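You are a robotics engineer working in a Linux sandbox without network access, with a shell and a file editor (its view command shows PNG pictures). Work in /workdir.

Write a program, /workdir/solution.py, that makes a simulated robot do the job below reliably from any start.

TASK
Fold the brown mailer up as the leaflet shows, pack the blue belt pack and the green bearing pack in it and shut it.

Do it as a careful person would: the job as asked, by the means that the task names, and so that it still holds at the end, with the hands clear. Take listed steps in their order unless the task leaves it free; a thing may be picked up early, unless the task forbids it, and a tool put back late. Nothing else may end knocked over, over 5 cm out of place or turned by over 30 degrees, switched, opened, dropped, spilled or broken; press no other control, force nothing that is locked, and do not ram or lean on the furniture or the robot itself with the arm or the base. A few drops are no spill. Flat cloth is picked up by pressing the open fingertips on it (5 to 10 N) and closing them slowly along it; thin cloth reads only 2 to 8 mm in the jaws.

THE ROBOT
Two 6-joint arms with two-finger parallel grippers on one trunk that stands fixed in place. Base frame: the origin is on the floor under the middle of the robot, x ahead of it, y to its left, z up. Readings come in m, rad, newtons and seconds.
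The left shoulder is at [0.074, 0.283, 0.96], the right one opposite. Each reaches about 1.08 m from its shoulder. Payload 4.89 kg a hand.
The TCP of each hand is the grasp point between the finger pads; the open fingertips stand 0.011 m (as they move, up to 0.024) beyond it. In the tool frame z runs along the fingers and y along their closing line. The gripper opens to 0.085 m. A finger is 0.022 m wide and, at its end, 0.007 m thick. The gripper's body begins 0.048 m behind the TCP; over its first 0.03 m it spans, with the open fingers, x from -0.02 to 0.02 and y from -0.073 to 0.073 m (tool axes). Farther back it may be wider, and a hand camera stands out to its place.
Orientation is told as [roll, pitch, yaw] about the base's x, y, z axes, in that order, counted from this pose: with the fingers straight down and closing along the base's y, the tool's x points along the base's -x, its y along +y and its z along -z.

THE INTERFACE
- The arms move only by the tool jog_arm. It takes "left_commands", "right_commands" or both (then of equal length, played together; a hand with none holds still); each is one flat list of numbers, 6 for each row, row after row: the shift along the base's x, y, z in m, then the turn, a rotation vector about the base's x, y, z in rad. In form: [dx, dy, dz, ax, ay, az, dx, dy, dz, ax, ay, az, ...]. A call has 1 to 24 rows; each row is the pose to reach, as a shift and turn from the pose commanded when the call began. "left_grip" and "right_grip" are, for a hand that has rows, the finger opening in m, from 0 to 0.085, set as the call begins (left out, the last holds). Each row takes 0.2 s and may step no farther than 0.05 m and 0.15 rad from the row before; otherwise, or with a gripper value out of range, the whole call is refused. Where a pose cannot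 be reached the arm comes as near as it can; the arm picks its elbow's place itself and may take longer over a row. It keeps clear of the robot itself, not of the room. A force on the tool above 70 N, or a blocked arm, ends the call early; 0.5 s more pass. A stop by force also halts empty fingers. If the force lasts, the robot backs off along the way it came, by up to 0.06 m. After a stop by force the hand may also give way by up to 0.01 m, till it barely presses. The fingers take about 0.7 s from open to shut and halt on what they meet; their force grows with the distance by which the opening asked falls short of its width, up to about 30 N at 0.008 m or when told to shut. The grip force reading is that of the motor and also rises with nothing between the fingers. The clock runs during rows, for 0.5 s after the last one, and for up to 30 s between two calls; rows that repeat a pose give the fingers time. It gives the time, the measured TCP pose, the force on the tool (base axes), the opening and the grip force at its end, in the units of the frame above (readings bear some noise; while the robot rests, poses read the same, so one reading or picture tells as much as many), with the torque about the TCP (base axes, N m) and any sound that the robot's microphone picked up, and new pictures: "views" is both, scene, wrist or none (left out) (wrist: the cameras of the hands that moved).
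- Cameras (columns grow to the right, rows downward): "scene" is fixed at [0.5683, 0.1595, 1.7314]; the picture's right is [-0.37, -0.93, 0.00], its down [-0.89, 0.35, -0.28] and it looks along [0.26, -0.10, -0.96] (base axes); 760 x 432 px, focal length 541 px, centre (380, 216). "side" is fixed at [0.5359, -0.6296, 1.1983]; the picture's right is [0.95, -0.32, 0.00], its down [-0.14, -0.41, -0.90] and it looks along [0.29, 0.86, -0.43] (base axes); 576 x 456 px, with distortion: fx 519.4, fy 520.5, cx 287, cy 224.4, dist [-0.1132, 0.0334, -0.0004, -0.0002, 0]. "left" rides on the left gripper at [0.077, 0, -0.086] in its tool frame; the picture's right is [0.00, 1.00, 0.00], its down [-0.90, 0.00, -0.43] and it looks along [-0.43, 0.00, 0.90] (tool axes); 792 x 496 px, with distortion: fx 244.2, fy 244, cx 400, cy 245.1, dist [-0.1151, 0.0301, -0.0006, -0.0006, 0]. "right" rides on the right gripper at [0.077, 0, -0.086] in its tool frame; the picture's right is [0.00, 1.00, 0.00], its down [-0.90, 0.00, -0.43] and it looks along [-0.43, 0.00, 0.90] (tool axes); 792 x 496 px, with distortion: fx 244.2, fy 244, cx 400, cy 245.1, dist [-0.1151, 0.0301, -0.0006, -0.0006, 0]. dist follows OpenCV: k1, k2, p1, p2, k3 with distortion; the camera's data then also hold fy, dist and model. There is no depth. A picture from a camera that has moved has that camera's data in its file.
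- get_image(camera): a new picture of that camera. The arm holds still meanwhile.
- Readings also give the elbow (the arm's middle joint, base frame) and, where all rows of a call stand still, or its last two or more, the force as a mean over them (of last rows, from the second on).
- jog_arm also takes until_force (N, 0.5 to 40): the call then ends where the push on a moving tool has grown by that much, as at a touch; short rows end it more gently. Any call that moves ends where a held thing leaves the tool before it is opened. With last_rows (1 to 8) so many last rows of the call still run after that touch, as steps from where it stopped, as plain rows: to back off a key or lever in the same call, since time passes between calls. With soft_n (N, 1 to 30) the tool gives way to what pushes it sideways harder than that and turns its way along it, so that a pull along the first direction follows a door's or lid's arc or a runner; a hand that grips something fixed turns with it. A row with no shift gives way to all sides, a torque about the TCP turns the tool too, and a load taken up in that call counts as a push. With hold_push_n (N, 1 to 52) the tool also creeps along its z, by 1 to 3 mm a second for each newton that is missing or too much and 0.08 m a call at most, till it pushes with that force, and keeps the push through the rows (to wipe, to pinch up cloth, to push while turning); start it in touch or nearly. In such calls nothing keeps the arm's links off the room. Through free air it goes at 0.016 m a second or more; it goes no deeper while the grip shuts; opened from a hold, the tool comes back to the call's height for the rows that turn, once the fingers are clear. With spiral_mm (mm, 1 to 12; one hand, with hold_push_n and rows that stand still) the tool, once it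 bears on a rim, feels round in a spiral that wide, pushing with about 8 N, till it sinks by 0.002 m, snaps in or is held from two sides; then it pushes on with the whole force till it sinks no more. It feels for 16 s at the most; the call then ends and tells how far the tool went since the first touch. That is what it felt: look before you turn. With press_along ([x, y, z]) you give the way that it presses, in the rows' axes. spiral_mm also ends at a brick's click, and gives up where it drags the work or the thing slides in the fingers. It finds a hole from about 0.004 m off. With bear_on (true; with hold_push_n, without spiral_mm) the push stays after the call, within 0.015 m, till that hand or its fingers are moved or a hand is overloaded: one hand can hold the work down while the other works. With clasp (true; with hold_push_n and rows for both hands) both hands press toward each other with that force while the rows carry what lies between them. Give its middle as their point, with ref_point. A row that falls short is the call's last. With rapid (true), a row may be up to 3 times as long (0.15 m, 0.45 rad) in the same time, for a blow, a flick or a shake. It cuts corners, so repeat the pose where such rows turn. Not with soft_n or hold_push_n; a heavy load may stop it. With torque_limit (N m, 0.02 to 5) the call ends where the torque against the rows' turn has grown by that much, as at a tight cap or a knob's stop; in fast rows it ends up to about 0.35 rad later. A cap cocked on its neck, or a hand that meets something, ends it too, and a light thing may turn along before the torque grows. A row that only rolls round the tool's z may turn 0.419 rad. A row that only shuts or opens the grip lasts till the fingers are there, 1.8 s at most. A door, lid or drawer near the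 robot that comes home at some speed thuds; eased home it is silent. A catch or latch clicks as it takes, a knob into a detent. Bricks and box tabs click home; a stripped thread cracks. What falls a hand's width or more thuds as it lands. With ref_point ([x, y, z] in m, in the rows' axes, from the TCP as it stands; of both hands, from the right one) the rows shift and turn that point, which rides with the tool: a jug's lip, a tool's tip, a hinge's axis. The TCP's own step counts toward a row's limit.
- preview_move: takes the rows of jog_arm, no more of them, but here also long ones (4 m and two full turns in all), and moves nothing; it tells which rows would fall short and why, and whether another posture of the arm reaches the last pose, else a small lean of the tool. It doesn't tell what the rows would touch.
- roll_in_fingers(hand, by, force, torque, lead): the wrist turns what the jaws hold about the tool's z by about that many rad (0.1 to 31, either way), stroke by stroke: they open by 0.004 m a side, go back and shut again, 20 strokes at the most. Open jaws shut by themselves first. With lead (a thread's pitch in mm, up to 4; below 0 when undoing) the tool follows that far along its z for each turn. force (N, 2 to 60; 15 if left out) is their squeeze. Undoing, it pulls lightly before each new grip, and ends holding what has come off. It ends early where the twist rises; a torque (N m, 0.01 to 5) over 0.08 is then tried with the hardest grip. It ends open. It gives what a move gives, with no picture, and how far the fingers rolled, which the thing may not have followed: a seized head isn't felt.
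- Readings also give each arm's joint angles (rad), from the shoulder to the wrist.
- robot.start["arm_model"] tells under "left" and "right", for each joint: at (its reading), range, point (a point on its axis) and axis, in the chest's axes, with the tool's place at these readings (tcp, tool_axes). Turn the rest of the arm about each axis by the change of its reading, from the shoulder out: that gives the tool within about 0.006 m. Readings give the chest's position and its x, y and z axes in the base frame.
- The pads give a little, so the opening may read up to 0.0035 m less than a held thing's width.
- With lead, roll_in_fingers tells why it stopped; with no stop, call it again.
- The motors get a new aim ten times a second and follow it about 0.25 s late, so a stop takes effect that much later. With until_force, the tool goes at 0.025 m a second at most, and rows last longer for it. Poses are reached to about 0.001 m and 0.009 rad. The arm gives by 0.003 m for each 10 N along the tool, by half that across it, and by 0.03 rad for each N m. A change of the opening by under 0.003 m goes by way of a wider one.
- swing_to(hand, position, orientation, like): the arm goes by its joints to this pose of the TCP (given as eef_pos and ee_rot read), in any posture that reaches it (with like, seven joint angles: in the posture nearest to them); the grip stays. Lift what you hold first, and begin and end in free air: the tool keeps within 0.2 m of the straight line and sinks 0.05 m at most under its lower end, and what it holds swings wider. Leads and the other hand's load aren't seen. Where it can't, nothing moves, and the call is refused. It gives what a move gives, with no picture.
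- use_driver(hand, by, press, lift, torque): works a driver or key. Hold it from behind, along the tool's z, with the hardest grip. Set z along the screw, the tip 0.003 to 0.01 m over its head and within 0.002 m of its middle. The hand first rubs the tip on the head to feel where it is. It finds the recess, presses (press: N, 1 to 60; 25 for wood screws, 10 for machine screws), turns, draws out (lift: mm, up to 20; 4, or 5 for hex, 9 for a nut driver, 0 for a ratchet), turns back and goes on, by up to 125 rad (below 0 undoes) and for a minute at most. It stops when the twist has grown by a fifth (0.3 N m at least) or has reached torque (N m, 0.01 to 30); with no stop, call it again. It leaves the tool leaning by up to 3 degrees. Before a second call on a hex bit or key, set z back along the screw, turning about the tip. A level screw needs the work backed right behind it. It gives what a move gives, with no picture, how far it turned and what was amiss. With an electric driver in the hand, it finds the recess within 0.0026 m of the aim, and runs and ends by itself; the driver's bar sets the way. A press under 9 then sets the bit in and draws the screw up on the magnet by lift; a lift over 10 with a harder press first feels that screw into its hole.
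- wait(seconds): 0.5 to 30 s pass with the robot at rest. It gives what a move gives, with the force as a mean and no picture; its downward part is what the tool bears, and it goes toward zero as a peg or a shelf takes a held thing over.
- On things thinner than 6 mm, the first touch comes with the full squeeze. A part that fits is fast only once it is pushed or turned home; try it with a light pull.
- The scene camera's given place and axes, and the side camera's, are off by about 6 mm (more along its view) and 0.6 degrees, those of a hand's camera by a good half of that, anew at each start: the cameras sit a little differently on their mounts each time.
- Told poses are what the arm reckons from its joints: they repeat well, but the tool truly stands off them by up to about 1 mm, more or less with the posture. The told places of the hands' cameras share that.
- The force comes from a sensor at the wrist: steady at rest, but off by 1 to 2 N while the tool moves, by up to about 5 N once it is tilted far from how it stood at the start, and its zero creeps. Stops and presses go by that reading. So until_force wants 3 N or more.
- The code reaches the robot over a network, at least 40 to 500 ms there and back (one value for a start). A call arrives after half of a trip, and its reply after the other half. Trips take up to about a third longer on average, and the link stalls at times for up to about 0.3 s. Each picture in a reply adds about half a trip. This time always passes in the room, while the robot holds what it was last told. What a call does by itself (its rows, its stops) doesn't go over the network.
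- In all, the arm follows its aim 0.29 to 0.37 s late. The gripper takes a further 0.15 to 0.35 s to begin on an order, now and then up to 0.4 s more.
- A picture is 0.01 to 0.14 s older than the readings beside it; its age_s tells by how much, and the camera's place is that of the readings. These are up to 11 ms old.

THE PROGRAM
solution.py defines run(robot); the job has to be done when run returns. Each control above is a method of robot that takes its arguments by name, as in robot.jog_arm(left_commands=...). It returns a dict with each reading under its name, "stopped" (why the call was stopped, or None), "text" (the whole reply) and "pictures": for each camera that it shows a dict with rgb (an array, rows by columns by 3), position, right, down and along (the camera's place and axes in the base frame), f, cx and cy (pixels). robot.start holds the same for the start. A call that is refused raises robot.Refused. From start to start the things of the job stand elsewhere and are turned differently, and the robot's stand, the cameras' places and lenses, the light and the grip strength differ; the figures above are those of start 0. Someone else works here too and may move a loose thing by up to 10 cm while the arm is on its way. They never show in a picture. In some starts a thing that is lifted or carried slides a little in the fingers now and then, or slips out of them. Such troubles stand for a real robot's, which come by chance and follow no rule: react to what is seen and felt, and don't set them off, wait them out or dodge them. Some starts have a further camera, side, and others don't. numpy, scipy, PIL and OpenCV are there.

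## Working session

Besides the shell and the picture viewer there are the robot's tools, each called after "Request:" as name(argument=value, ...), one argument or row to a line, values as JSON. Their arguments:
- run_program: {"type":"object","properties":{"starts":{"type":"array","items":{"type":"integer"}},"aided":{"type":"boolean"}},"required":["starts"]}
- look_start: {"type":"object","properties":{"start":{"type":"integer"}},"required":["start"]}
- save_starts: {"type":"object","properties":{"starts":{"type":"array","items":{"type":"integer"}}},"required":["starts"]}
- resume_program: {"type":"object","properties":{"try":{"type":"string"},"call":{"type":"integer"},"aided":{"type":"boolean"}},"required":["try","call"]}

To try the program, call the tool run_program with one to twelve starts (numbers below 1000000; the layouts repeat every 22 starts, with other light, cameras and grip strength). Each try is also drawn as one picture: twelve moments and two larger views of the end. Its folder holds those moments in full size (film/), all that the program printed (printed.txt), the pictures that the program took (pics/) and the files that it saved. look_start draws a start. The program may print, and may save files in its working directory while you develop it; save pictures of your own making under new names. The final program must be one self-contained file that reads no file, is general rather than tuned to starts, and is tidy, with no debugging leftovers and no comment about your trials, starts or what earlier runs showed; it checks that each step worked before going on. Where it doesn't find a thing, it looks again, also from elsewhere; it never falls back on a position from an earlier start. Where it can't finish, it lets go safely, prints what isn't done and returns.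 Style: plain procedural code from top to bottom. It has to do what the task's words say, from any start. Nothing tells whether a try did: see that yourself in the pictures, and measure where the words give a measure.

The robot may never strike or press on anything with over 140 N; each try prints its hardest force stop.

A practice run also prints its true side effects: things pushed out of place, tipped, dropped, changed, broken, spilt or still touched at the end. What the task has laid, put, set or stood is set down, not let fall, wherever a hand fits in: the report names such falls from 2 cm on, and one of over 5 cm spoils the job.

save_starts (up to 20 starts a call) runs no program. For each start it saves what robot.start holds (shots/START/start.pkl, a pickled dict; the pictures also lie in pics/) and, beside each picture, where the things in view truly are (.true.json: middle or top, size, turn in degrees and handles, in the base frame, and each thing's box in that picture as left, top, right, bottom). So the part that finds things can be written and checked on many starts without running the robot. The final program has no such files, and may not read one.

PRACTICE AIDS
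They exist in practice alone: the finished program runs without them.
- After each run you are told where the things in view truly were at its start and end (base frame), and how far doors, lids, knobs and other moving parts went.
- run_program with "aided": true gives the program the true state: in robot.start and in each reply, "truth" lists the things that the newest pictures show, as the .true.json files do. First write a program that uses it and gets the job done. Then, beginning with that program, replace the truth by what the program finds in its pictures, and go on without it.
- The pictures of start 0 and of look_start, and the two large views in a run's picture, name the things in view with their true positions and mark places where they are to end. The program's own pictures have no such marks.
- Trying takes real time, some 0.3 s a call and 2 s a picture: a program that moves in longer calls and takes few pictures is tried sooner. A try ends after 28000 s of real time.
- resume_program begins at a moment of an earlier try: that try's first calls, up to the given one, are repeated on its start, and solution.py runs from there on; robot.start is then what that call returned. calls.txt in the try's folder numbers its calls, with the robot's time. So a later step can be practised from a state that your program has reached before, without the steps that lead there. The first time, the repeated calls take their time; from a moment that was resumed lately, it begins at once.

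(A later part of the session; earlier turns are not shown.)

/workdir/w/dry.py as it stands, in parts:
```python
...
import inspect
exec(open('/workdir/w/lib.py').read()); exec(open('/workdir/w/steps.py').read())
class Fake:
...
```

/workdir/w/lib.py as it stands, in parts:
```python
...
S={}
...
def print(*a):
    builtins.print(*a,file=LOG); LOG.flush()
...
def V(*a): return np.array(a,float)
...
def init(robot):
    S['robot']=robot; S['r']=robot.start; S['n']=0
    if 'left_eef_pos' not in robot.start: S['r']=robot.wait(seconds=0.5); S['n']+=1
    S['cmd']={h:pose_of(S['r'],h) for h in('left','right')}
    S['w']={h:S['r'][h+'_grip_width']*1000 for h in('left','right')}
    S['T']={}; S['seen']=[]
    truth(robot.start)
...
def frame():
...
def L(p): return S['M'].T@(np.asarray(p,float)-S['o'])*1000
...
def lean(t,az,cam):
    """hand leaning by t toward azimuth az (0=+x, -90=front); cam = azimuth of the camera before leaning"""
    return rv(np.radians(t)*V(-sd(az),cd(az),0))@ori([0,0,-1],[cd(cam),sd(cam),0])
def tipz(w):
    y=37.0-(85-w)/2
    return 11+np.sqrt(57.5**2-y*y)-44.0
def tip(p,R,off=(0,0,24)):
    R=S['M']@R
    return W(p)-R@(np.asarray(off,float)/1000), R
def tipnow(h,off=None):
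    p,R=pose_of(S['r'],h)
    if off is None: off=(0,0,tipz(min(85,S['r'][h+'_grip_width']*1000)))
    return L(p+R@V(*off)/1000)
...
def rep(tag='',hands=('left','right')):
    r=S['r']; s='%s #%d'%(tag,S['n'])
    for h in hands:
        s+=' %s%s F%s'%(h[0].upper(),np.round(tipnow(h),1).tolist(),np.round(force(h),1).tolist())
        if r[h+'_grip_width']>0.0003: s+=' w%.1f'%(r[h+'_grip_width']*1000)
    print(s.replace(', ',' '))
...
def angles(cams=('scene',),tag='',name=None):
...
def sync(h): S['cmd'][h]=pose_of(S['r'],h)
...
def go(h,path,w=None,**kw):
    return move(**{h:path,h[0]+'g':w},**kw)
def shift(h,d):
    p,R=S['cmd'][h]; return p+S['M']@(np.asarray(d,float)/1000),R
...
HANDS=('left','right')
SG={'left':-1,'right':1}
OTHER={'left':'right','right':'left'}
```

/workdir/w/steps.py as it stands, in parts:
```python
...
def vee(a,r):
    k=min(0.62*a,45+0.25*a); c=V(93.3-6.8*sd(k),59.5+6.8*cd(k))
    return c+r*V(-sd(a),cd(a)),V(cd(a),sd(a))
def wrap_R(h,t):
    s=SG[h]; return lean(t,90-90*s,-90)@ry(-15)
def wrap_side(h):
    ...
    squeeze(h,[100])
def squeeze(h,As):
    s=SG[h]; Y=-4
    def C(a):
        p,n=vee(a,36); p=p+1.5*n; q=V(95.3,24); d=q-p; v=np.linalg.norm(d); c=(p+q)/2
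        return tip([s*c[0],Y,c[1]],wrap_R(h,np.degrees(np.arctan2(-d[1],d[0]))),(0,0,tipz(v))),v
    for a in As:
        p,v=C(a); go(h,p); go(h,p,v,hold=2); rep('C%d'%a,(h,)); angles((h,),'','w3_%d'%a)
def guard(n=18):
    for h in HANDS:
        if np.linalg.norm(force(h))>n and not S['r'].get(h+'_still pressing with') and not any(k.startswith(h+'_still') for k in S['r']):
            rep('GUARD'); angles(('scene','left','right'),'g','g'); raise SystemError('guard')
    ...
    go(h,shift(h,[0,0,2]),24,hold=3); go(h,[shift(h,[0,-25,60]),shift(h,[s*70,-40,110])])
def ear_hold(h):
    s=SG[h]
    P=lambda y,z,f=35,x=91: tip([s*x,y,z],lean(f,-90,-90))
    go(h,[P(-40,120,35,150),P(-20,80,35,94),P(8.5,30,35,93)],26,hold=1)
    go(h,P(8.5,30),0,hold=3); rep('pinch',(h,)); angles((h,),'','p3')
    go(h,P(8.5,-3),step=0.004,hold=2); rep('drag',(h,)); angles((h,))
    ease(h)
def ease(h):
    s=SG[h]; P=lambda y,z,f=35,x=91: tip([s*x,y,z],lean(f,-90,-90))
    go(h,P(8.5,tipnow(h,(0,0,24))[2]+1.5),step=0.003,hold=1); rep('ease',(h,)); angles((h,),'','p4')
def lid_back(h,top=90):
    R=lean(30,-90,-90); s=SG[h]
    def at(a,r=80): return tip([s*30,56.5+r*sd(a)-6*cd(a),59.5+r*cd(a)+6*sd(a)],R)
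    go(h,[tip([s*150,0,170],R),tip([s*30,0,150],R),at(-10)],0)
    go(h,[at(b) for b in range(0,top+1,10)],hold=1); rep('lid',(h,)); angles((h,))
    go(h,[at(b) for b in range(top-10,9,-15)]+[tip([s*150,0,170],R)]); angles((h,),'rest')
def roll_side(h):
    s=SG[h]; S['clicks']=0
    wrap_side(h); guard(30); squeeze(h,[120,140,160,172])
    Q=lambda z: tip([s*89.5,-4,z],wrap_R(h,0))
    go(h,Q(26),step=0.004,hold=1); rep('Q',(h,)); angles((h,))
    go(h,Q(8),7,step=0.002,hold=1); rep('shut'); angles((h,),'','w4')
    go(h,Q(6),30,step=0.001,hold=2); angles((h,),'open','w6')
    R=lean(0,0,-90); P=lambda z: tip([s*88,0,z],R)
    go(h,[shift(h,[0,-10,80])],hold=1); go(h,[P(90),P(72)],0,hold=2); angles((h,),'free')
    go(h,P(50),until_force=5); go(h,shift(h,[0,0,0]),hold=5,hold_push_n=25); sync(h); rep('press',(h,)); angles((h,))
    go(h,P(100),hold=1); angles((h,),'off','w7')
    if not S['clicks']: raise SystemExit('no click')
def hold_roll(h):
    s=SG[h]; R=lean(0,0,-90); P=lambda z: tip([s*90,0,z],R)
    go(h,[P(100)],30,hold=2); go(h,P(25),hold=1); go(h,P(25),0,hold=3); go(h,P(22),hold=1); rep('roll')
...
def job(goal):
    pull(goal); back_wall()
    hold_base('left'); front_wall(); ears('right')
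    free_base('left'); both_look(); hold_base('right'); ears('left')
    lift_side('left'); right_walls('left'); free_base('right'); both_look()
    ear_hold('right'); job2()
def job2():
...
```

```bash
cd /workdir; ./lg | grep -vE "^(ear|lift|right|hold|table|C1[0246]|lid)"
```

```text
/workdir/runs/035_start11
   A  #2 [0, 0, 1] -89.0 0 bw=92 fw=92
ease #3 R[89.9 5.6 13.5] F[0.6 -14.2 27.4] w2.9
   A  #4 [0, 1, 2] -89.0 0 bw=92 fw=92
   A  #7 [0, 3, 1] -89.0 0 bw=92 fw=92 l=-103
   A rest #9 [0, 3, 2] -89.0 0 bw=92 fw=92 l=-58
   A  #11 [0, 3, 2] -89.0 0 bw=92 fw=92 l=-58
over #13 L[-81.4 -2.7 47.5] F[-4.6 -0.3 1.5] w59.2 R[90.4 5.5 13.4] F[-1.7 -5.8 26.9] w2.9
   A  #14 [0, 1, 1] -89.0 0 bw=92 fw=92 liw=14 lwt=70
   A  #17 [1, 1, 1] -89.0 0 bw=92 fw=92 liw=20 lwt=73
   A  #20 [1, 1, 1] -89.0 0 bw=92 fw=92 liw=50 lwt=68
   !!#21 stopped in row 2 (left hand): the held thing left the tool; the commanded pose is now the measured one
   A  #24 [0, 1, 1] -89.0 0 bw=91 fw=91 liw=69 lwt=71
   A  #27 [1, 2, 2] -89.0 0 bw=91 fw=91 liw=89 lwt=73
C172 #29 L[-87.7 -4.4 24.5] F[0.6 0.4 -1.0] w15.7
   A  #30 [0, 1, 2] -89.0 0 bw=91 fw=91 liw=98 lwt=73
Q #31 L[-89.0 -4.5 25.3] F[0.8 0.7 -2.4] w15.7
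   A  #32 [-1, 1, 2] -89.0 1 bw=91 fw=91 liw=100 lwt=73
shut #33 L[-90.1 -3.4 13.7] F[-3.7 -0.2 12.1] w9.6 R[90.2 6.4 14.1] F[-0.8 0.1 0.3] w2.9
   A  #34 [0, 1, 1] -89.0 0 bw=91 fw=92 liw=111 lwt=69
   A open #36 [0, 1, 2] -89.0 0 bw=91 fw=92 liw=103 lwt=66
   A free #39 [0, 1, 2] -88.0 0 bw=92 fw=92 liw=66 low=52 lwt=42
press #41 L[-87.7 -0.7 59.9] F[-1.7 -5.8 24.4]
   A  #42 [0, 1, 1] -89.0 0 bw=92 fw=92 liw=76 low=50 lwt=45
   A off #44 [0, 1, 2] -89.0 0 bw=91 fw=92 liw=64 low=50 lwt=42
FAILED no click
```

```bash
cd /workdir
cat > w/r.py <<'E'
def run(robot):
    init(robot); angles(HANDS); frame(); S['packs']=0
    h='right'
    try:
        go(h,shift(h,[0,0,-33]),step=0.004,hold=2); rep('drag',(h,))
        z=tipnow(h,(0,0,24))[2]; z0=L(S['cmd'][h][0]+S['cmd'][h][1][:,2]*.024)[2]
        go(h,shift(h,[0,0,z+2-z0]),step=0.003,hold=2); rep('ease',(h,)); angles((h,))
        job2()
    except (SystemError,SystemExit) as e: print('FAILED',e)
E
./mk
```

```text
(no output)
```

Request:
resume_program(
  try="034_start11",
  call=86,
  aided=true,
)

```text
start 11: the program ran to its end; ended at 341 s after 91 calls; force stops 0; side effects: mailer left side is still touched; mailer left inner is still touched; picture: runs/036_start11/film.png
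truly, at the start (base frame, m): brown mailer middle [0.759, 0.139, 0.741], turned -90.0 degrees; blue belt pack middle [0.844, 0.421, 0.748], turned -76.0 degrees; brown mailer inside top [0.763, 0.139, 0.743], turned -90.0 degrees; green bearing pack middle [0.917, -0.093, 0.748], turned -117.0 degrees; brown mailer right front ear middle [0.675, 0.024, 0.741], turned to -0.0 degrees (shut 90.0, open 0.0); brown mailer right inner wall middle [0.759, -0.048, 0.741], turned to 0.0 degrees (shut 90.0, open 0.0); brown mailer right wall top middle [0.759, -0.016, 0.741], turned to 0.0 degrees (shut 90.0, open 0.0); brown mailer left front ear middle [0.675, 0.254, 0.741], turned to -0.0 degrees (shut 90.0, open 0.0); brown mailer right outer wall middle [0.759, 0.016, 0.741], turned to -0.0 degrees (shut 90.0, open 0.0); green cloth middle [0.738, -0.349, 0.755], its own corners [[0.784, -0.305, 0.741], [0.672, -0.336, 0.741], [0.655, -0.407, 0.741], [0.863, -0.376, 0.741]], 30% lying open; brown mailer front wall middle [0.674, 0.139, 0.741], turned to 0.0 degrees (shut 90.0, open 0.0); brown mailer left inner wall middle [0.759, 0.326, 0.741], turned to 0.0 degrees (shut 90.0, open 0.0); brown mailer left wall top middle [0.759, 0.294, 0.741], turned to 0.0 degrees (shut 90.0, open 0.0); brown mailer left outer wall middle [0.759, 0.261, 0.741], turned to -0.0 degrees (shut 90.0, open 0.0); brown mailer right back ear middle [0.843, 0.024, 0.741], turned to 0.0 degrees (shut 90.0, open 0.0); purple dusting nozzle middle [0.902, -0.255, 0.779], turned -90.0 degrees
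truly, at the end (base frame, m): brown mailer middle [0.644, 0.138, 0.742], turned -89.0 degrees; blue belt pack middle [0.844, 0.421, 0.748], turned -76.0 degrees; brown mailer inside top [0.648, 0.138, 0.743], turned -89.0 degrees; green bearing pack middle [0.917, -0.093, 0.748], turned -117.0 degrees; brown mailer left outer wall middle [0.642, 0.231, 0.771], turned to 89.7 degrees (shut 90.0, open 0.0); brown mailer left inner wall middle [0.642, 0.225, 0.771], turned to 87.0 degrees (shut 90.0, open 0.0); brown mailer left wall top middle [0.642, 0.228, 0.799], turned to 93.5 degrees (shut 90.0, open 0.0); brown mailer left back ear middle [0.673, 0.229, 0.769], turned to 89.5 degrees (shut 90.0, open 0.0); brown mailer left front ear middle [0.61, 0.227, 0.769], turned to 89.5 degrees (shut 90.0, open 0.0); brown mailer right inner wall middle [0.647, 0.035, 0.804], turned to 46.8 degrees (shut 90.0, open 0.0); brown mailer right wall top middle [0.647, 0.008, 0.789], turned to 58.4 degrees (shut 90.0, open 0.0); brown mailer right back ear middle [0.678, 0.048, 0.769], turned to 87.4 degrees (shut 90.0, open 0.0); brown mailer right front ear middle [0.615, 0.046, 0.769], turned to 87.0 degrees (shut 90.0, open 0.0); brown mailer right outer wall middle [0.647, 0.026, 0.764], turned to 49.8 degrees (shut 90.0, open 0.0); brown mailer right lid wing middle [0.739, 0.044, 0.844], turned to 48.6 degrees (shut 90.0, open 0.0); brown mailer back wall middle [0.7, 0.139, 0.771], turned to 91.0 degrees (shut 90.0, open 0.0)
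truly, parts that move: brown mailer right front ear turns from 90 (shut) to 0 (open) degrees: -0 at the start, -22.3 to 156.1 on the way, 87 at the end; brown mailer right inner wall turns from 90 (shut) to 0 (open) degrees: 0 at the start, 0 to 81.9 on the way, 46.8 at the end; brown mailer right wall top turns from 90 (shut) to 0 (open) degrees: 0 at the start, 0 to 99.2 on the way, 58.4 at the end; brown mailer left front ear turns from 90 (shut) to 0 (open) degrees: -0 at the start, -22.3 to 160.6 on the way, 89.5 at the end; brown mailer right outer wall turns from 90 (shut) to 0 (open) degrees: -0 at the start, -0 to 90.4 on the way, 49.8 at the end; brown mailer front wall turns from 90 (shut) to 0 (open) degrees: 0 at the start, -0.9 to 143.1 on the way, 90.6 at the end; brown mailer left inner wall turns from 90 (shut) to 0 (open) degrees: 0 at the start, 0 to 100.1 on the way, 87 at the end; brown mailer left wall top turns from 90 (shut) to 0 (open) degrees: 0 at the start, 0 to 94.4 on the way, 93.5 at the end
```

```bash
cd /workdir; ./lg | grep -vE "^(ear|lift|right|hold|table|C1[0246]|lid)"
```

```text
/workdir/runs/036_start11
   A  #2 [0, 0, 2] -88.0 0 bw=76 fw=82
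drag #3 R[90.2 8.2 13.5] F[3.4 -7.3 31.0] w3.2
ease #4 R[91.1 9.0 15.2] F[-0.2 -1.1 -2.0] w2.9
   A  #5 [1, 5, 3] -88.0 1 bw=92 fw=92
   A  #8 [1, 6, 3] -89.0 1 bw=92 fw=92 l=-102
   A rest #10 [1, 5, 3] -89.0 1 bw=92 fw=92 l=-58
   A  #12 [1, 5, 3] -89.0 1 bw=92 fw=92 l=-58
over #14 L[-82.3 -3.5 48.3] F[-5.5 -0.3 1.9] w59.2 R[90.2 5.4 15.1] F[2.0 -0.1 -1.7] w2.9
   A  #15 [1, -1, 3] -88.0 1 bw=92 fw=92 liw=14 lwt=69
   A  #18 [0, -1, 2] -88.0 0 bw=92 fw=92 liw=22 lwt=73
   A  #21 [0, 0, 2] -89.0 0 bw=91 fw=91 liw=44 lwt=74
   A  #24 [0, 0, 2] -88.0 0 bw=91 fw=91 liw=59 lwt=79
   A  #27 [0, 0, 2] -89.0 0 bw=91 fw=91 liw=80 lwt=78
C172 #29 L[-87.7 -4.4 25.0] F[0.1 0.8 -0.6] w17.1
   A  #30 [-1, 0, 2] -89.0 0 bw=91 fw=91 liw=89 lwt=79
Q #31 L[-88.5 -4.2 25.9] F[1.4 0.6 -1.8] w17.1
   A  #32 [-2, 0, 3] -89.0 0 bw=91 fw=91 liw=90 lwt=79
   !!#33 heard: click, click
shut #33 L[-89.8 -2.7 20.7] F[-3.5 -3.6 24.2] w9.6 R[90.1 5.0 15.8] F[0.6 0.6 -2.5] w3.2
   A  #34 [0, 0, 2] -89.0 0 bw=91 fw=91 liw=100 lwt=80
   A open #36 [0, 0, 2] -89.0 0 bw=91 fw=91 liw=100 lwt=79
   A free #39 [0, 0, 2] -88.0 0 bw=91 fw=91 liw=100 lwt=79
press #41 L[-87.3 -0.2 59.5] F[0.7 -5.4 24.8]
   A  #42 [0, 0, 2] -89.0 0 bw=91 fw=91 liw=86 lwt=94
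   A off #44 [0, 0, 2] -89.0 0 bw=91 fw=91 liw=86 lwt=93
roll #48 L[-90.1 -0.3 13.4] F[-0.0 -0.3 6.3] w9.3 R[89.8 5.1 15.6] F[-0.3 0.2 -2.2] w2.9
   A  #52 [0, 0, 2] -89.0 0 bw=91 fw=91 liw=87 lwt=93 l=-58
   A  #55 [0, 1, 3] -88.0 1 bw=91 fw=91 liw=87 lwt=93 riw=4 rwt=5
   A rest #57 [0, 1, 2] -88.0 0 bw=91 fw=91 liw=87 lwt=93 l=-57
   A  #59 [0, 1, 2] -88.0 0 bw=91 fw=91 liw=87 lwt=93 l=-57
over #61 L[-90.7 0.3 13.5] F[0.2 2.7 4.7] w9.3 R[80.9 -3.9 46.5] F[2.6 1.7 0.3] w58.9
   A  #62 [0, -1, 1] -89.0 0 bw=91 fw=91 liw=87 lwt=93 riw=10 rwt=75
   A  #65 [0, -1, 1] -89.0 0 bw=91 fw=91 liw=87 lwt=93 riw=9 rwt=88
   A  #68 [0, -1, 1] -89.0 0 bw=91 fw=91 liw=87 lwt=93 riw=17 rwt=99
   A  #71 [0, -1, 1] -88.0 0 bw=91 fw=91 liw=87 lwt=93 riw=37 rwt=99
   A  #74 [0, 0, 2] -88.0 0 bw=91 fw=91 liw=87 lwt=93 riw=59 rwt=99
C172 #76 R[84.9 -4.2 26.7] F[-2.8 -0.7 1.6] w20.9
   A  #77 [1, 0, 1] -88.0 0 bw=91 fw=91 liw=87 lwt=93 riw=66 rwt=95
Q #78 R[85.4 -3.8 27.1] F[-7.1 0.2 0.2] w20.9
   A  #79 [1, 0, 2] -88.0 0 bw=91 fw=91 liw=87 lwt=93 riw=68 rwt=94
shut #80 L[-89.9 -0.1 13.3] F[2.5 1.7 4.2] w9.6 R[86.8 -3.1 27.4] F[3.5 -8.5 36.8] w18.3
   A  #81 [1, 0, 1] -88.0 0 bw=91 fw=91 liw=87 lwt=93 riw=81 rwt=85
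   A open #83 [1, 0, 1] -88.0 0 bw=91 fw=91 liw=87 lwt=93 riw=82 rwt=84
   A free #86 [0, -1, 2] -89.0 0 bw=91 fw=91 liw=87 lwt=94 riw=47 row=52 rwt=60
press #88 R[87.1 0.2 60.3] F[3.8 -5.4 24.9]
   A  #89 [0, -1, 1] -88.0 0 bw=91 fw=91 liw=87 lwt=94 riw=58 row=50 rwt=62
   A off #91 [0, -1, 2] -89.0 0 bw=91 fw=91 liw=87 lwt=94 riw=47 row=50 rwt=58
FAILED no click
```

```bash
cd /workdir
python3 - <<'E'
import re
s=open('w/steps.py').read()
def sub(name,new):
    global s
    s,n=re.subn(r'def %s\(.*?(?=\ndef )'%name,new.strip('\n'),s,count=1,flags=re.S); assert n==1
sub('ease','')
sub('ear_hold','''
def ear_hold(h):
    s=SG[h]
    P=lambda y,z,f=35,x=91: tip([s*x,y,z],lean(f,-90,-90))
    go(h,[P(-40,120,35,150),P(-20,80,35,94),P(8.5,30,35,93)],26,hold=1)
    go(h,P(8.5,30),0,hold=3); rep('pinch',(h,))
    go(h,P(8.5,-3),step=0.005,hold=1); rep('drag',(h,)); angles((h,))
    go(h,P(8.5,13),step=0.005); go(h,P(8.5,22),16,hold=3); angles((h,),'rest'); angles((OTHER[h],)); frame()
    go(h,P(6,22),0,hold=3)
    z=22
    for i in range(3):
        left=tipnow(h,(0,0,24))[2]-15.5
        if left<0.7: break
        z-=left+(4 if i==0 else 0)
        go(h,P(6,z),step=0.003,hold=2); rep('drag',(h,))
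    go(h,P(6,tipnow(h,(0,0,24))[2]-1),step=0.004,hold=1); rep('ease',(h,)); angles((h,))
''')
sub('squeeze','''
def squeeze(h,As):
    s=SG[h]; Y=-4
    def C(a):
        r=np.interp(a,[120,150],[36,48])
        p,n=vee(a,r); p=p+1.5*n; q=V(95.3,np.interp(a,[120,150],[24,11])); d=q-p; v=np.linalg.norm(d); c=(p+q)/2
        return tip([s*c[0],Y,c[1]],wrap_R(h,np.degrees(np.arctan2(-d[1],d[0]))),(0,0,tipz(v))),v
    for a in As:
        p,v=C(a); go(h,p); go(h,p,v,hold=2); rep('C%d'%a,(h,)); angles((h,),'','w3_%d'%a)
''')
sub('roll_side','''
def roll_side(h):
    s=SG[h]; S['clicks']=0
    wrap_side(h); guard(30); squeeze(h,[120,135,150,165])
    Q=lambda z: tip([s*89.5,-4,z],wrap_R(h,0))
    go(h,Q(15),0,step=0.003,hold=3); rep('shut'); angles((h,),'','w4')
    go(h,[Q(15),Q(15),Q(7)],8,step=0.002,hold=1); rep('loose',(h,)); angles((h,),'','w5')
    go(h,Q(7),30,hold=3); angles((h,),'open','w6')
    R=lean(0,0,-90); P=lambda z: tip([s*88,0,z],R)
    go(h,[shift(h,[0,-10,80])],hold=1); go(h,[P(90),P(72)],0,hold=2); angles((h,),'free')
    go(h,P(50),until_force=5); go(h,shift(h,[0,0,0]),hold=5,hold_push_n=25); sync(h); rep('press',(h,)); angles((h,))
    go(h,P(100),hold=1); angles((h,),'off','w7')
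    if not S['clicks']: raise SystemExit('no click')
''')
open('w/steps.py','w').write(s)
E
cat > w/r.py <<'E'
def run(robot):
    init(robot); frame(); S['packs']=0
    try: job((0.642,float(np.clip(S['o'][1],.1,.17)),-90))
    except (SystemError,SystemExit) as e: print('FAILED',e)
E
./mk
```

```text
(no output)
```

Request:
run_program(
  starts=[1,3,11],
  aided=true,
)

```text
start 1: the program ran to its end; ended at 207 s after 135 calls; force stops 0; side effects: mailer right front ear is still touched; mailer right back ear is still touched; picture: runs/037_start1/film.png
truly, at the start (base frame, m): brown mailer middle [0.741, 0.135, 0.741], turned -93.0 degrees; blue belt pack middle [0.956, 0.346, 0.748], turned -83.0 degrees; brown mailer inside top [0.745, 0.135, 0.743], turned -93.0 degrees; green bearing pack middle [0.829, -0.112, 0.748], turned -158.0 degrees; brown mailer left front ear middle [0.664, 0.255, 0.741], turned to -0.0 degrees (shut 90.0, open 0.0); brown mailer left inner wall middle [0.752, 0.322, 0.741], turned to 0.0 degrees (shut 90.0, open 0.0); brown mailer left wall top middle [0.75, 0.29, 0.741], turned to 0.0 degrees (shut 90.0, open 0.0); brown mailer left outer wall middle [0.748, 0.258, 0.741], turned to -0.0 degrees (shut 90.0, open 0.0); brown mailer front wall middle [0.656, 0.14, 0.741], turned to 0.0 degrees (shut 90.0, open 0.0); brown mailer right inner wall middle [0.731, -0.051, 0.741], turned to 0.0 degrees (shut 90.0, open 0.0); brown mailer left back ear middle [0.832, 0.245, 0.741], turned to 0.0 degrees (shut 90.0, open 0.0); purple dusting nozzle middle [0.902, -0.355, 0.779], turned -90.0 degrees; green cloth middle [0.738, -0.449, 0.755], its own corners [[0.784, -0.405, 0.741], [0.672, -0.436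, 0.741], [0.655, -0.507, 0.741], [0.863, -0.476, 0.741]], 30% lying open; brown mailer right wall top middle [0.733, -0.019, 0.741], turned to 0.0 degrees (shut 90.0, open 0.0); brown mailer right outer wall middle [0.734, 0.013, 0.741], turned to -0.0 degrees (shut 90.0, open 0.0); brown mailer right front ear middle [0.651, 0.025, 0.741], turned to -0.0 degrees (shut 90.0, open 0.0)
truly, at the end (base frame, m): brown mailer middle [0.645, 0.137, 0.742], turned -86.0 degrees; blue belt pack middle [0.956, 0.346, 0.748], turned -83.0 degrees; brown mailer inside top [0.649, 0.137, 0.743], turned -86.0 degrees; green bearing pack middle [0.829, -0.112, 0.748], turned -158.0 degrees; brown mailer right front ear middle [0.618, 0.044, 0.771], turned to 89.2 degrees (shut 90.0, open 0.0); brown mailer right outer wall middle [0.654, 0.014, 0.743], turned to 0.6 degrees (shut 90.0, open 0.0); brown mailer right back ear middle [0.688, 0.049, 0.774], turned to 89.0 degrees (shut 90.0, open 0.0); brown mailer left inner wall middle [0.638, 0.24, 0.804], turned to 70.0 degrees (shut 90.0, open 0.0); brown mailer right wall top middle [0.656, -0.018, 0.743], turned to 0.0 degrees (shut 90.0, open 0.0); brown mailer left wall top middle [0.636, 0.266, 0.79], turned to 37.4 degrees (shut 90.0, open 0.0); brown mailer left front ear middle [0.606, 0.227, 0.771], turned to 84.1 degrees (shut 90.0, open 0.0); brown mailer left back ear middle [0.675, 0.232, 0.773], turned to 82.2 degrees (shut 90.0, open 0.0); brown mailer left outer wall middle [0.638, 0.248, 0.764], turned to 50.8 degrees (shut 90.0, open 0.0); brown mailer right inner wall middle [0.658, -0.05, 0.743], turned to -0.0 degrees (shut 90.0, open 0.0); brown mailer front wall middle [0.587, 0.133, 0.771], turned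 to 86.9 degrees (shut 90.0, open 0.0); brown mailer left lid wing middle [0.742, 0.239, 0.843], turned to 49.9 degrees (shut 90.0, open 0.0)
truly, parts that move: brown mailer left front ear turns from 90 (shut) to 0 (open) degrees: -0 at the start, -25.1 to 160.4 on the way, 84.1 at the end; brown mailer left inner wall turns from 90 (shut) to 0 (open) degrees: 0 at the start, 0 to 122.5 on the way, 70 at the end; brown mailer left wall top turns from 90 (shut) to 0 (open) degrees: 0 at the start, 0 to 72.4 on the way, 37.4 at the end; brown mailer left outer wall turns from 90 (shut) to 0 (open) degrees: -0 at the start, -0 to 90.5 on the way, 50.8 at the end; brown mailer front wall turns from 90 (shut) to 0 (open) degrees: 0 at the start, -1 to 144.2 on the way, 86.9 at the end; brown mailer right inner wall turns from 90 (shut) to 0 (open) degrees: 0 at the start, 0 to 0 on the way, -0 at the end; brown mailer left back ear turns from 90 (shut) to 0 (open) degrees: 0 at the start, -16.3 to 159 on the way, 82.2 at the end; brown mailer right wall top turns from 90 (shut) to 0 (open) degrees: 0 at the start, 0 to 0 on the way, 0 at the end

start 3: the program ran to its end; ended at 223 s after 135 calls; force stops 0; side effects: mailer right front ear is still touched; mailer right back ear is still touched; picture: runs/037_start3/film.png
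truly, at the start (base frame, m): brown mailer middle [0.745, 0.05, 0.741], turned -90.0 degrees; blue belt pack middle [0.836, 0.354, 0.748], turned -87.0 degrees; brown mailer inside top [0.749, 0.05, 0.743], turned -90.0 degrees; green bearing pack middle [0.858, -0.163, 0.748], turned -85.0 degrees; green cloth middle [0.738, -0.399, 0.755], its own corners [[0.784, -0.355, 0.741], [0.672, -0.386, 0.741], [0.655, -0.457, 0.741], [0.863, -0.426, 0.741]], 30% lying open; brown mailer left inner wall middle [0.745, 0.236, 0.741], turned to 0.0 degrees (shut 90.0, open 0.0); brown mailer right inner wall middle [0.746, -0.137, 0.741], turned to 0.0 degrees (shut 90.0, open 0.0); brown mailer left wall top middle [0.745, 0.205, 0.741], turned to 0.0 degrees (shut 90.0, open 0.0); brown mailer right wall top middle [0.746, -0.105, 0.741], turned to 0.0 degrees (shut 90.0, open 0.0); purple dusting nozzle middle [0.902, -0.305, 0.779], turned -90.0 degrees; brown mailer left outer wall middle [0.745, 0.172, 0.741], turned to -0.0 degrees (shut 90.0, open 0.0); brown mailer right front ear middle [0.661, -0.065, 0.741], turned to -0.0 degrees (shut 90.0, open 0.0); brown mailer left front ear middle [0.661, 0.164, 0.741], turned to -0.0 degrees (shut 90.0, open 0.0); brown mailer right outer wall middle [0.746, -0.073, 0.741], turned to -0.0 degrees (shut 90.0, open 0.0); white narrow nozzle middle [0.902, -0.395, 0.782], turned -90.0 degrees; brown mailer left back ear middle [0.829, 0.165, 0.741], turned to 0.0 degrees (shut 90.0, open 0.0)
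truly, at the end (base frame, m): brown mailer middle [0.648, 0.101, 0.742], turned -87.0 degrees; blue belt pack middle [0.836, 0.354, 0.748], turned -87.0 degrees; brown mailer inside top [0.652, 0.102, 0.743], turned -87.0 degrees; green bearing pack middle [0.858, -0.163, 0.748], turned -85.0 degrees; brown mailer right front ear middle [0.62, 0.009, 0.77], turned to 89.1 degrees (shut 90.0, open 0.0); brown mailer right outer wall middle [0.654, -0.021, 0.742], turned to 0.7 degrees (shut 90.0, open 0.0); brown mailer right back ear middle [0.689, 0.013, 0.773], turned to 88.9 degrees (shut 90.0, open 0.0); brown mailer left inner wall middle [0.643, 0.205, 0.804], turned to 68.8 degrees (shut 90.0, open 0.0); brown mailer right wall top middle [0.656, -0.053, 0.742], turned to 0.0 degrees (shut 90.0, open 0.0); brown mailer left wall top middle [0.641, 0.231, 0.79], turned to 38.1 degrees (shut 90.0, open 0.0); brown mailer left front ear middle [0.61, 0.192, 0.77], turned to 84.9 degrees (shut 90.0, open 0.0); brown mailer left back ear middle [0.68, 0.196, 0.773], turned to 83.8 degrees (shut 90.0, open 0.0); brown mailer left outer wall middle [0.642, 0.213, 0.764], turned to 50.9 degrees (shut 90.0, open 0.0); brown mailer right inner wall middle [0.658, -0.085, 0.743], turned to -0.0 degrees (shut 90.0, open 0.0); brown mailer front wall middle [0.59, 0.098, 0.77], turned to 87.8 degrees (shut 90.0, open 0.0); brown mailer left lid wing middle [0.748, 0.203, 0.841], turned to 45.6 degrees (shut 90.0, open 0.0)
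truly, parts that move: brown mailer left inner wall turns from 90 (shut) to 0 (open) degrees: 0 at the start, 0 to 120.1 on the way, 68.8 at the end; brown mailer right inner wall turns from 90 (shut) to 0 (open) degrees: 0 at the start, 0 to 0 on the way, -0 at the end; brown mailer left wall top turns from 90 (shut) to 0 (open) degrees: 0 at the start, 0 to 73.8 on the way, 38.1 at the end; brown mailer right wall top turns from 90 (shut) to 0 (open) degrees: 0 at the start, 0 to 0 on the way, 0 at the end; brown mailer left outer wall turns from 90 (shut) to 0 (open) degrees: -0 at the start, -0 to 90.4 on the way, 50.9 at the end; brown mailer right front ear turns from 90 (shut) to 0 (open) degrees: -0 at the start, -16.7 to 155.8 on the way, 89.1 at the end; brown mailer left front ear turns from 90 (shut) to 0 (open) degrees: -0 at the start, -16.7 to 160.6 on the way, 84.9 at the end; brown mailer right outer wall turns from 90 (shut) to 0 (open) degrees: -0 at the start, -0 to 0.9 on the way, 0.7 at the end

start 11: the program ran to its end; ended at 435 s after 225 calls; force stops 1, the hardest at 88 N; side effects: mailer right dust is still touched; picture: runs/037_start11/film.png
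truly, at the start (base frame, m): brown mailer middle [0.759, 0.139, 0.741], turned -90.0 degrees; blue belt pack middle [0.844, 0.421, 0.748], turned -76.0 degrees; brown mailer inside top [0.763, 0.139, 0.743], turned -90.0 degrees; green bearing pack middle [0.917, -0.093, 0.748], turned -117.0 degrees; brown mailer right front ear middle [0.675, 0.024, 0.741], turned to -0.0 degrees (shut 90.0, open 0.0); brown mailer right inner wall middle [0.759, -0.048, 0.741], turned to 0.0 degrees (shut 90.0, open 0.0); brown mailer right wall top middle [0.759, -0.016, 0.741], turned to 0.0 degrees (shut 90.0, open 0.0); brown mailer left front ear middle [0.675, 0.254, 0.741], turned to -0.0 degrees (shut 90.0, open 0.0); brown mailer right outer wall middle [0.759, 0.016, 0.741], turned to -0.0 degrees (shut 90.0, open 0.0); green cloth middle [0.738, -0.349, 0.755], its own corners [[0.784, -0.305, 0.741], [0.672, -0.336, 0.741], [0.655, -0.407, 0.741], [0.863, -0.376, 0.741]], 30% lying open; brown mailer front wall middle [0.674, 0.139, 0.741], turned to 0.0 degrees (shut 90.0, open 0.0); brown mailer left inner wall middle [0.759, 0.326, 0.741], turned to 0.0 degrees (shut 90.0, open 0.0); brown mailer left wall top middle [0.759, 0.294, 0.741], turned to 0.0 degrees (shut 90.0, open 0.0); brown mailer left outer wall middle [0.759, 0.261, 0.741], turned to -0.0 degrees (shut 90.0, open 0.0); brown mailer right back ear middle [0.843, 0.024, 0.741], turned to 0.0 degrees (shut 90.0, open 0.0); purple dusting nozzle middle [0.902, -0.255, 0.779], turned -90.0 degrees
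truly, at the end (base frame, m): brown mailer middle [0.668, 0.146, 0.742], turned -83.0 degrees; blue belt pack middle [0.844, 0.421, 0.748], turned -76.0 degrees; brown mailer inside top [0.672, 0.146, 0.743], turned -83.0 degrees; green bearing pack middle [0.917, -0.093, 0.748], turned -117.0 degrees; brown mailer right lid wing middle [0.711, 0.052, 0.852], turned to 40.2 degrees (shut 90.0, open 0.0); brown mailer left lid wing middle [0.687, 0.245, 0.852], turned to 48.0 degrees (shut 90.0, open 0.0); brown mailer left wall top middle [0.657, 0.235, 0.799], turned to 94.9 degrees (shut 90.0, open 0.0); brown mailer lid middle [0.714, 0.151, 0.854], turned to 8.8 degrees (shut 90.0, open 0.0); brown mailer right wall top middle [0.678, 0.056, 0.799], turned to 91.1 degrees (shut 90.0, open 0.0); brown mailer left back ear middle [0.688, 0.239, 0.769], turned to 89.5 degrees (shut 90.0, open 0.0); brown mailer right back ear middle [0.709, 0.06, 0.769], turned to 89.5 degrees (shut 90.0, open 0.0); brown mailer left outer wall middle [0.657, 0.238, 0.771], turned to 89.6 degrees (shut 90.0, open 0.0); brown mailer left inner wall middle [0.658, 0.231, 0.77], turned to 84.4 degrees (shut 90.0, open 0.0); brown mailer right outer wall middle [0.678, 0.053, 0.771], turned to 89.5 degrees (shut 90.0, open 0.0); brown mailer right inner wall middle [0.678, 0.06, 0.771], turned to 88.2 degrees (shut 90.0, open 0.0); brown mailer tuck flap middle [0.682, 0.147, 0.919], turned to 53.9 degrees (shut 90.0, open 0.0)
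truly, parts that move: brown mailer right front ear turns from 90 (shut) to 0 (open) degrees: -0 at the start, -26.2 to 156.6 on the way, 89.5 at the end; brown mailer right inner wall turns from 90 (shut) to 0 (open) degrees: 0 at the start, 0 to 108.8 on the way, 88.2 at the end; brown mailer right wall top turns from 90 (shut) to 0 (open) degrees: 0 at the start, 0 to 94.1 on the way, 91.1 at the end; brown mailer left front ear turns from 90 (shut) to 0 (open) degrees: -0 at the start, -26.2 to 161.9 on the way, 89.5 at the end; brown mailer right outer wall turns from 90 (shut) to 0 (open) degrees: -0 at the start, -0 to 90.4 on the way, 89.5 at the end; brown mailer front wall turns from 90 (shut) to 0 (open) degrees: 0 at the start, -0.9 to 144.8 on the way, 90.8 at the end; brown mailer left inner wall turns from 90 (shut) to 0 (open) degrees: 0 at the start, 0 to 109.7 on the way, 84.4 at the end; brown mailer left wall top turns from 90 (shut) to 0 (open) degrees: 0 at the start, 0 to 95.2 on the way, 94.9 at the end
```

```bash
cd /workdir; for s in 1 3 11; do tail -1 runs/037_start$s/log.txt | cut -c1-200; done; ./lg 037_start1 '^pinch' | grep -vE "^(ear|lift|right|hold|table|C1[023]|lid)|held thing"
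```

```text
FAILED no click
FAILED no click
FAILED hard stop
/workdir/runs/037_start1
pinch #85 R[91.1 8.7 30.0] F[-0.7 1.2 3.2] w3.1
drag #86 R[88.3 7.6 13.0] F[0.8 -7.8 34.1] w3.1
   A  #87 [-2, 1, 2] -86.0 0 bw=87 fw=92
   A rest #90 [0, 2, 1] -86.0 0 bw=72 fw=80
   A  #91 [0, 2, 1] -86.0 0 bw=72 fw=80
drag #93 R[89.4 5.4 20.9] F[1.0 -3.4 20.0] w3.1
drag #94 R[89.5 5.0 15.0] F[1.0 -6.8 20.1] w3.1
ease #95 R[89.8 5.9 15.2] F[-0.9 -0.3 6.3] w3.1
   A  #96 [-1, 0, 2] -85.0 1 bw=78 fw=86
   A  #99 [-1, 1, 2] -86.0 1 bw=78 fw=86 l=-90
   A rest #101 [-1, 0, 2] -86.0 0 bw=78 fw=86 l=-48
   A  #103 [-1, 0, 2] -86.0 0 bw=78 fw=86 l=-48
over #105 L[-82.3 -3.9 46.5] F[-1.8 0.0 4.6] w59.3 R[91.3 4.3 14.8] F[0.8 0.0 4.8] w3.1
   A  #106 [1, 0, 1] -85.0 0 bw=78 fw=86 lbe=98 liw=14 lwt=70
   A  #109 [1, 0, 1] -85.0 0 bw=78 fw=86 lbe=100 liw=24 lwt=72
   A  #112 [1, 0, 1] -86.0 0 bw=78 fw=86 liw=54 lwt=66
   A  #115 [1, 0, 1] -86.0 0 bw=78 fw=86 liw=72 lwt=64
C150 #117 L[-78.6 -5.1 15.8] F[1.9 -0.1 2.6] w35.1
   A  #118 [0, 1, 1] -86.0 0 bw=78 fw=86 liw=92 lwt=58
C165 #120 L[-84.1 -4.6 13.3] F[1.6 -0.2 3.9] w25.2
   A  #121 [-1, 1, 1] -86.0 0 bw=79 fw=86 liw=108 lwt=54
shut #122 L[-90.6 -4.2 14.1] F[1.0 -0.5 -1.1] w9.1 R[91.3 4.2 14.2] F[-0.1 0.3 4.2] w3.1
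   A  #123 [0, 1, 3] -86.0 1 bw=80 fw=86 liw=122 lwt=57
loose #124 L[-90.8 -4.1 10.6] F[-1.6 0.3 11.3] w9.1
   A  #125 [0, 1, 2] -86.0 0 bw=81 fw=87 liw=121 lwt=58
   A open #127 [0, 1, 2] -86.0 0 bw=81 fw=87 liw=115 lwt=53
   A free #130 [1, 2, 2] -86.0 0 bw=81 fw=87 liw=70 low=52 lwt=39
press #132 L[-87.1 -0.7 62.4] F[1.6 -6.3 24.2]
   A  #133 [1, 2, 2] -86.0 0 bw=81 fw=87 liw=80 low=52 lwt=38
   A off #135 [1, 2, 2] -86.0 0 bw=81 fw=87 liw=70 low=51 lwt=37
FAILED no click
```

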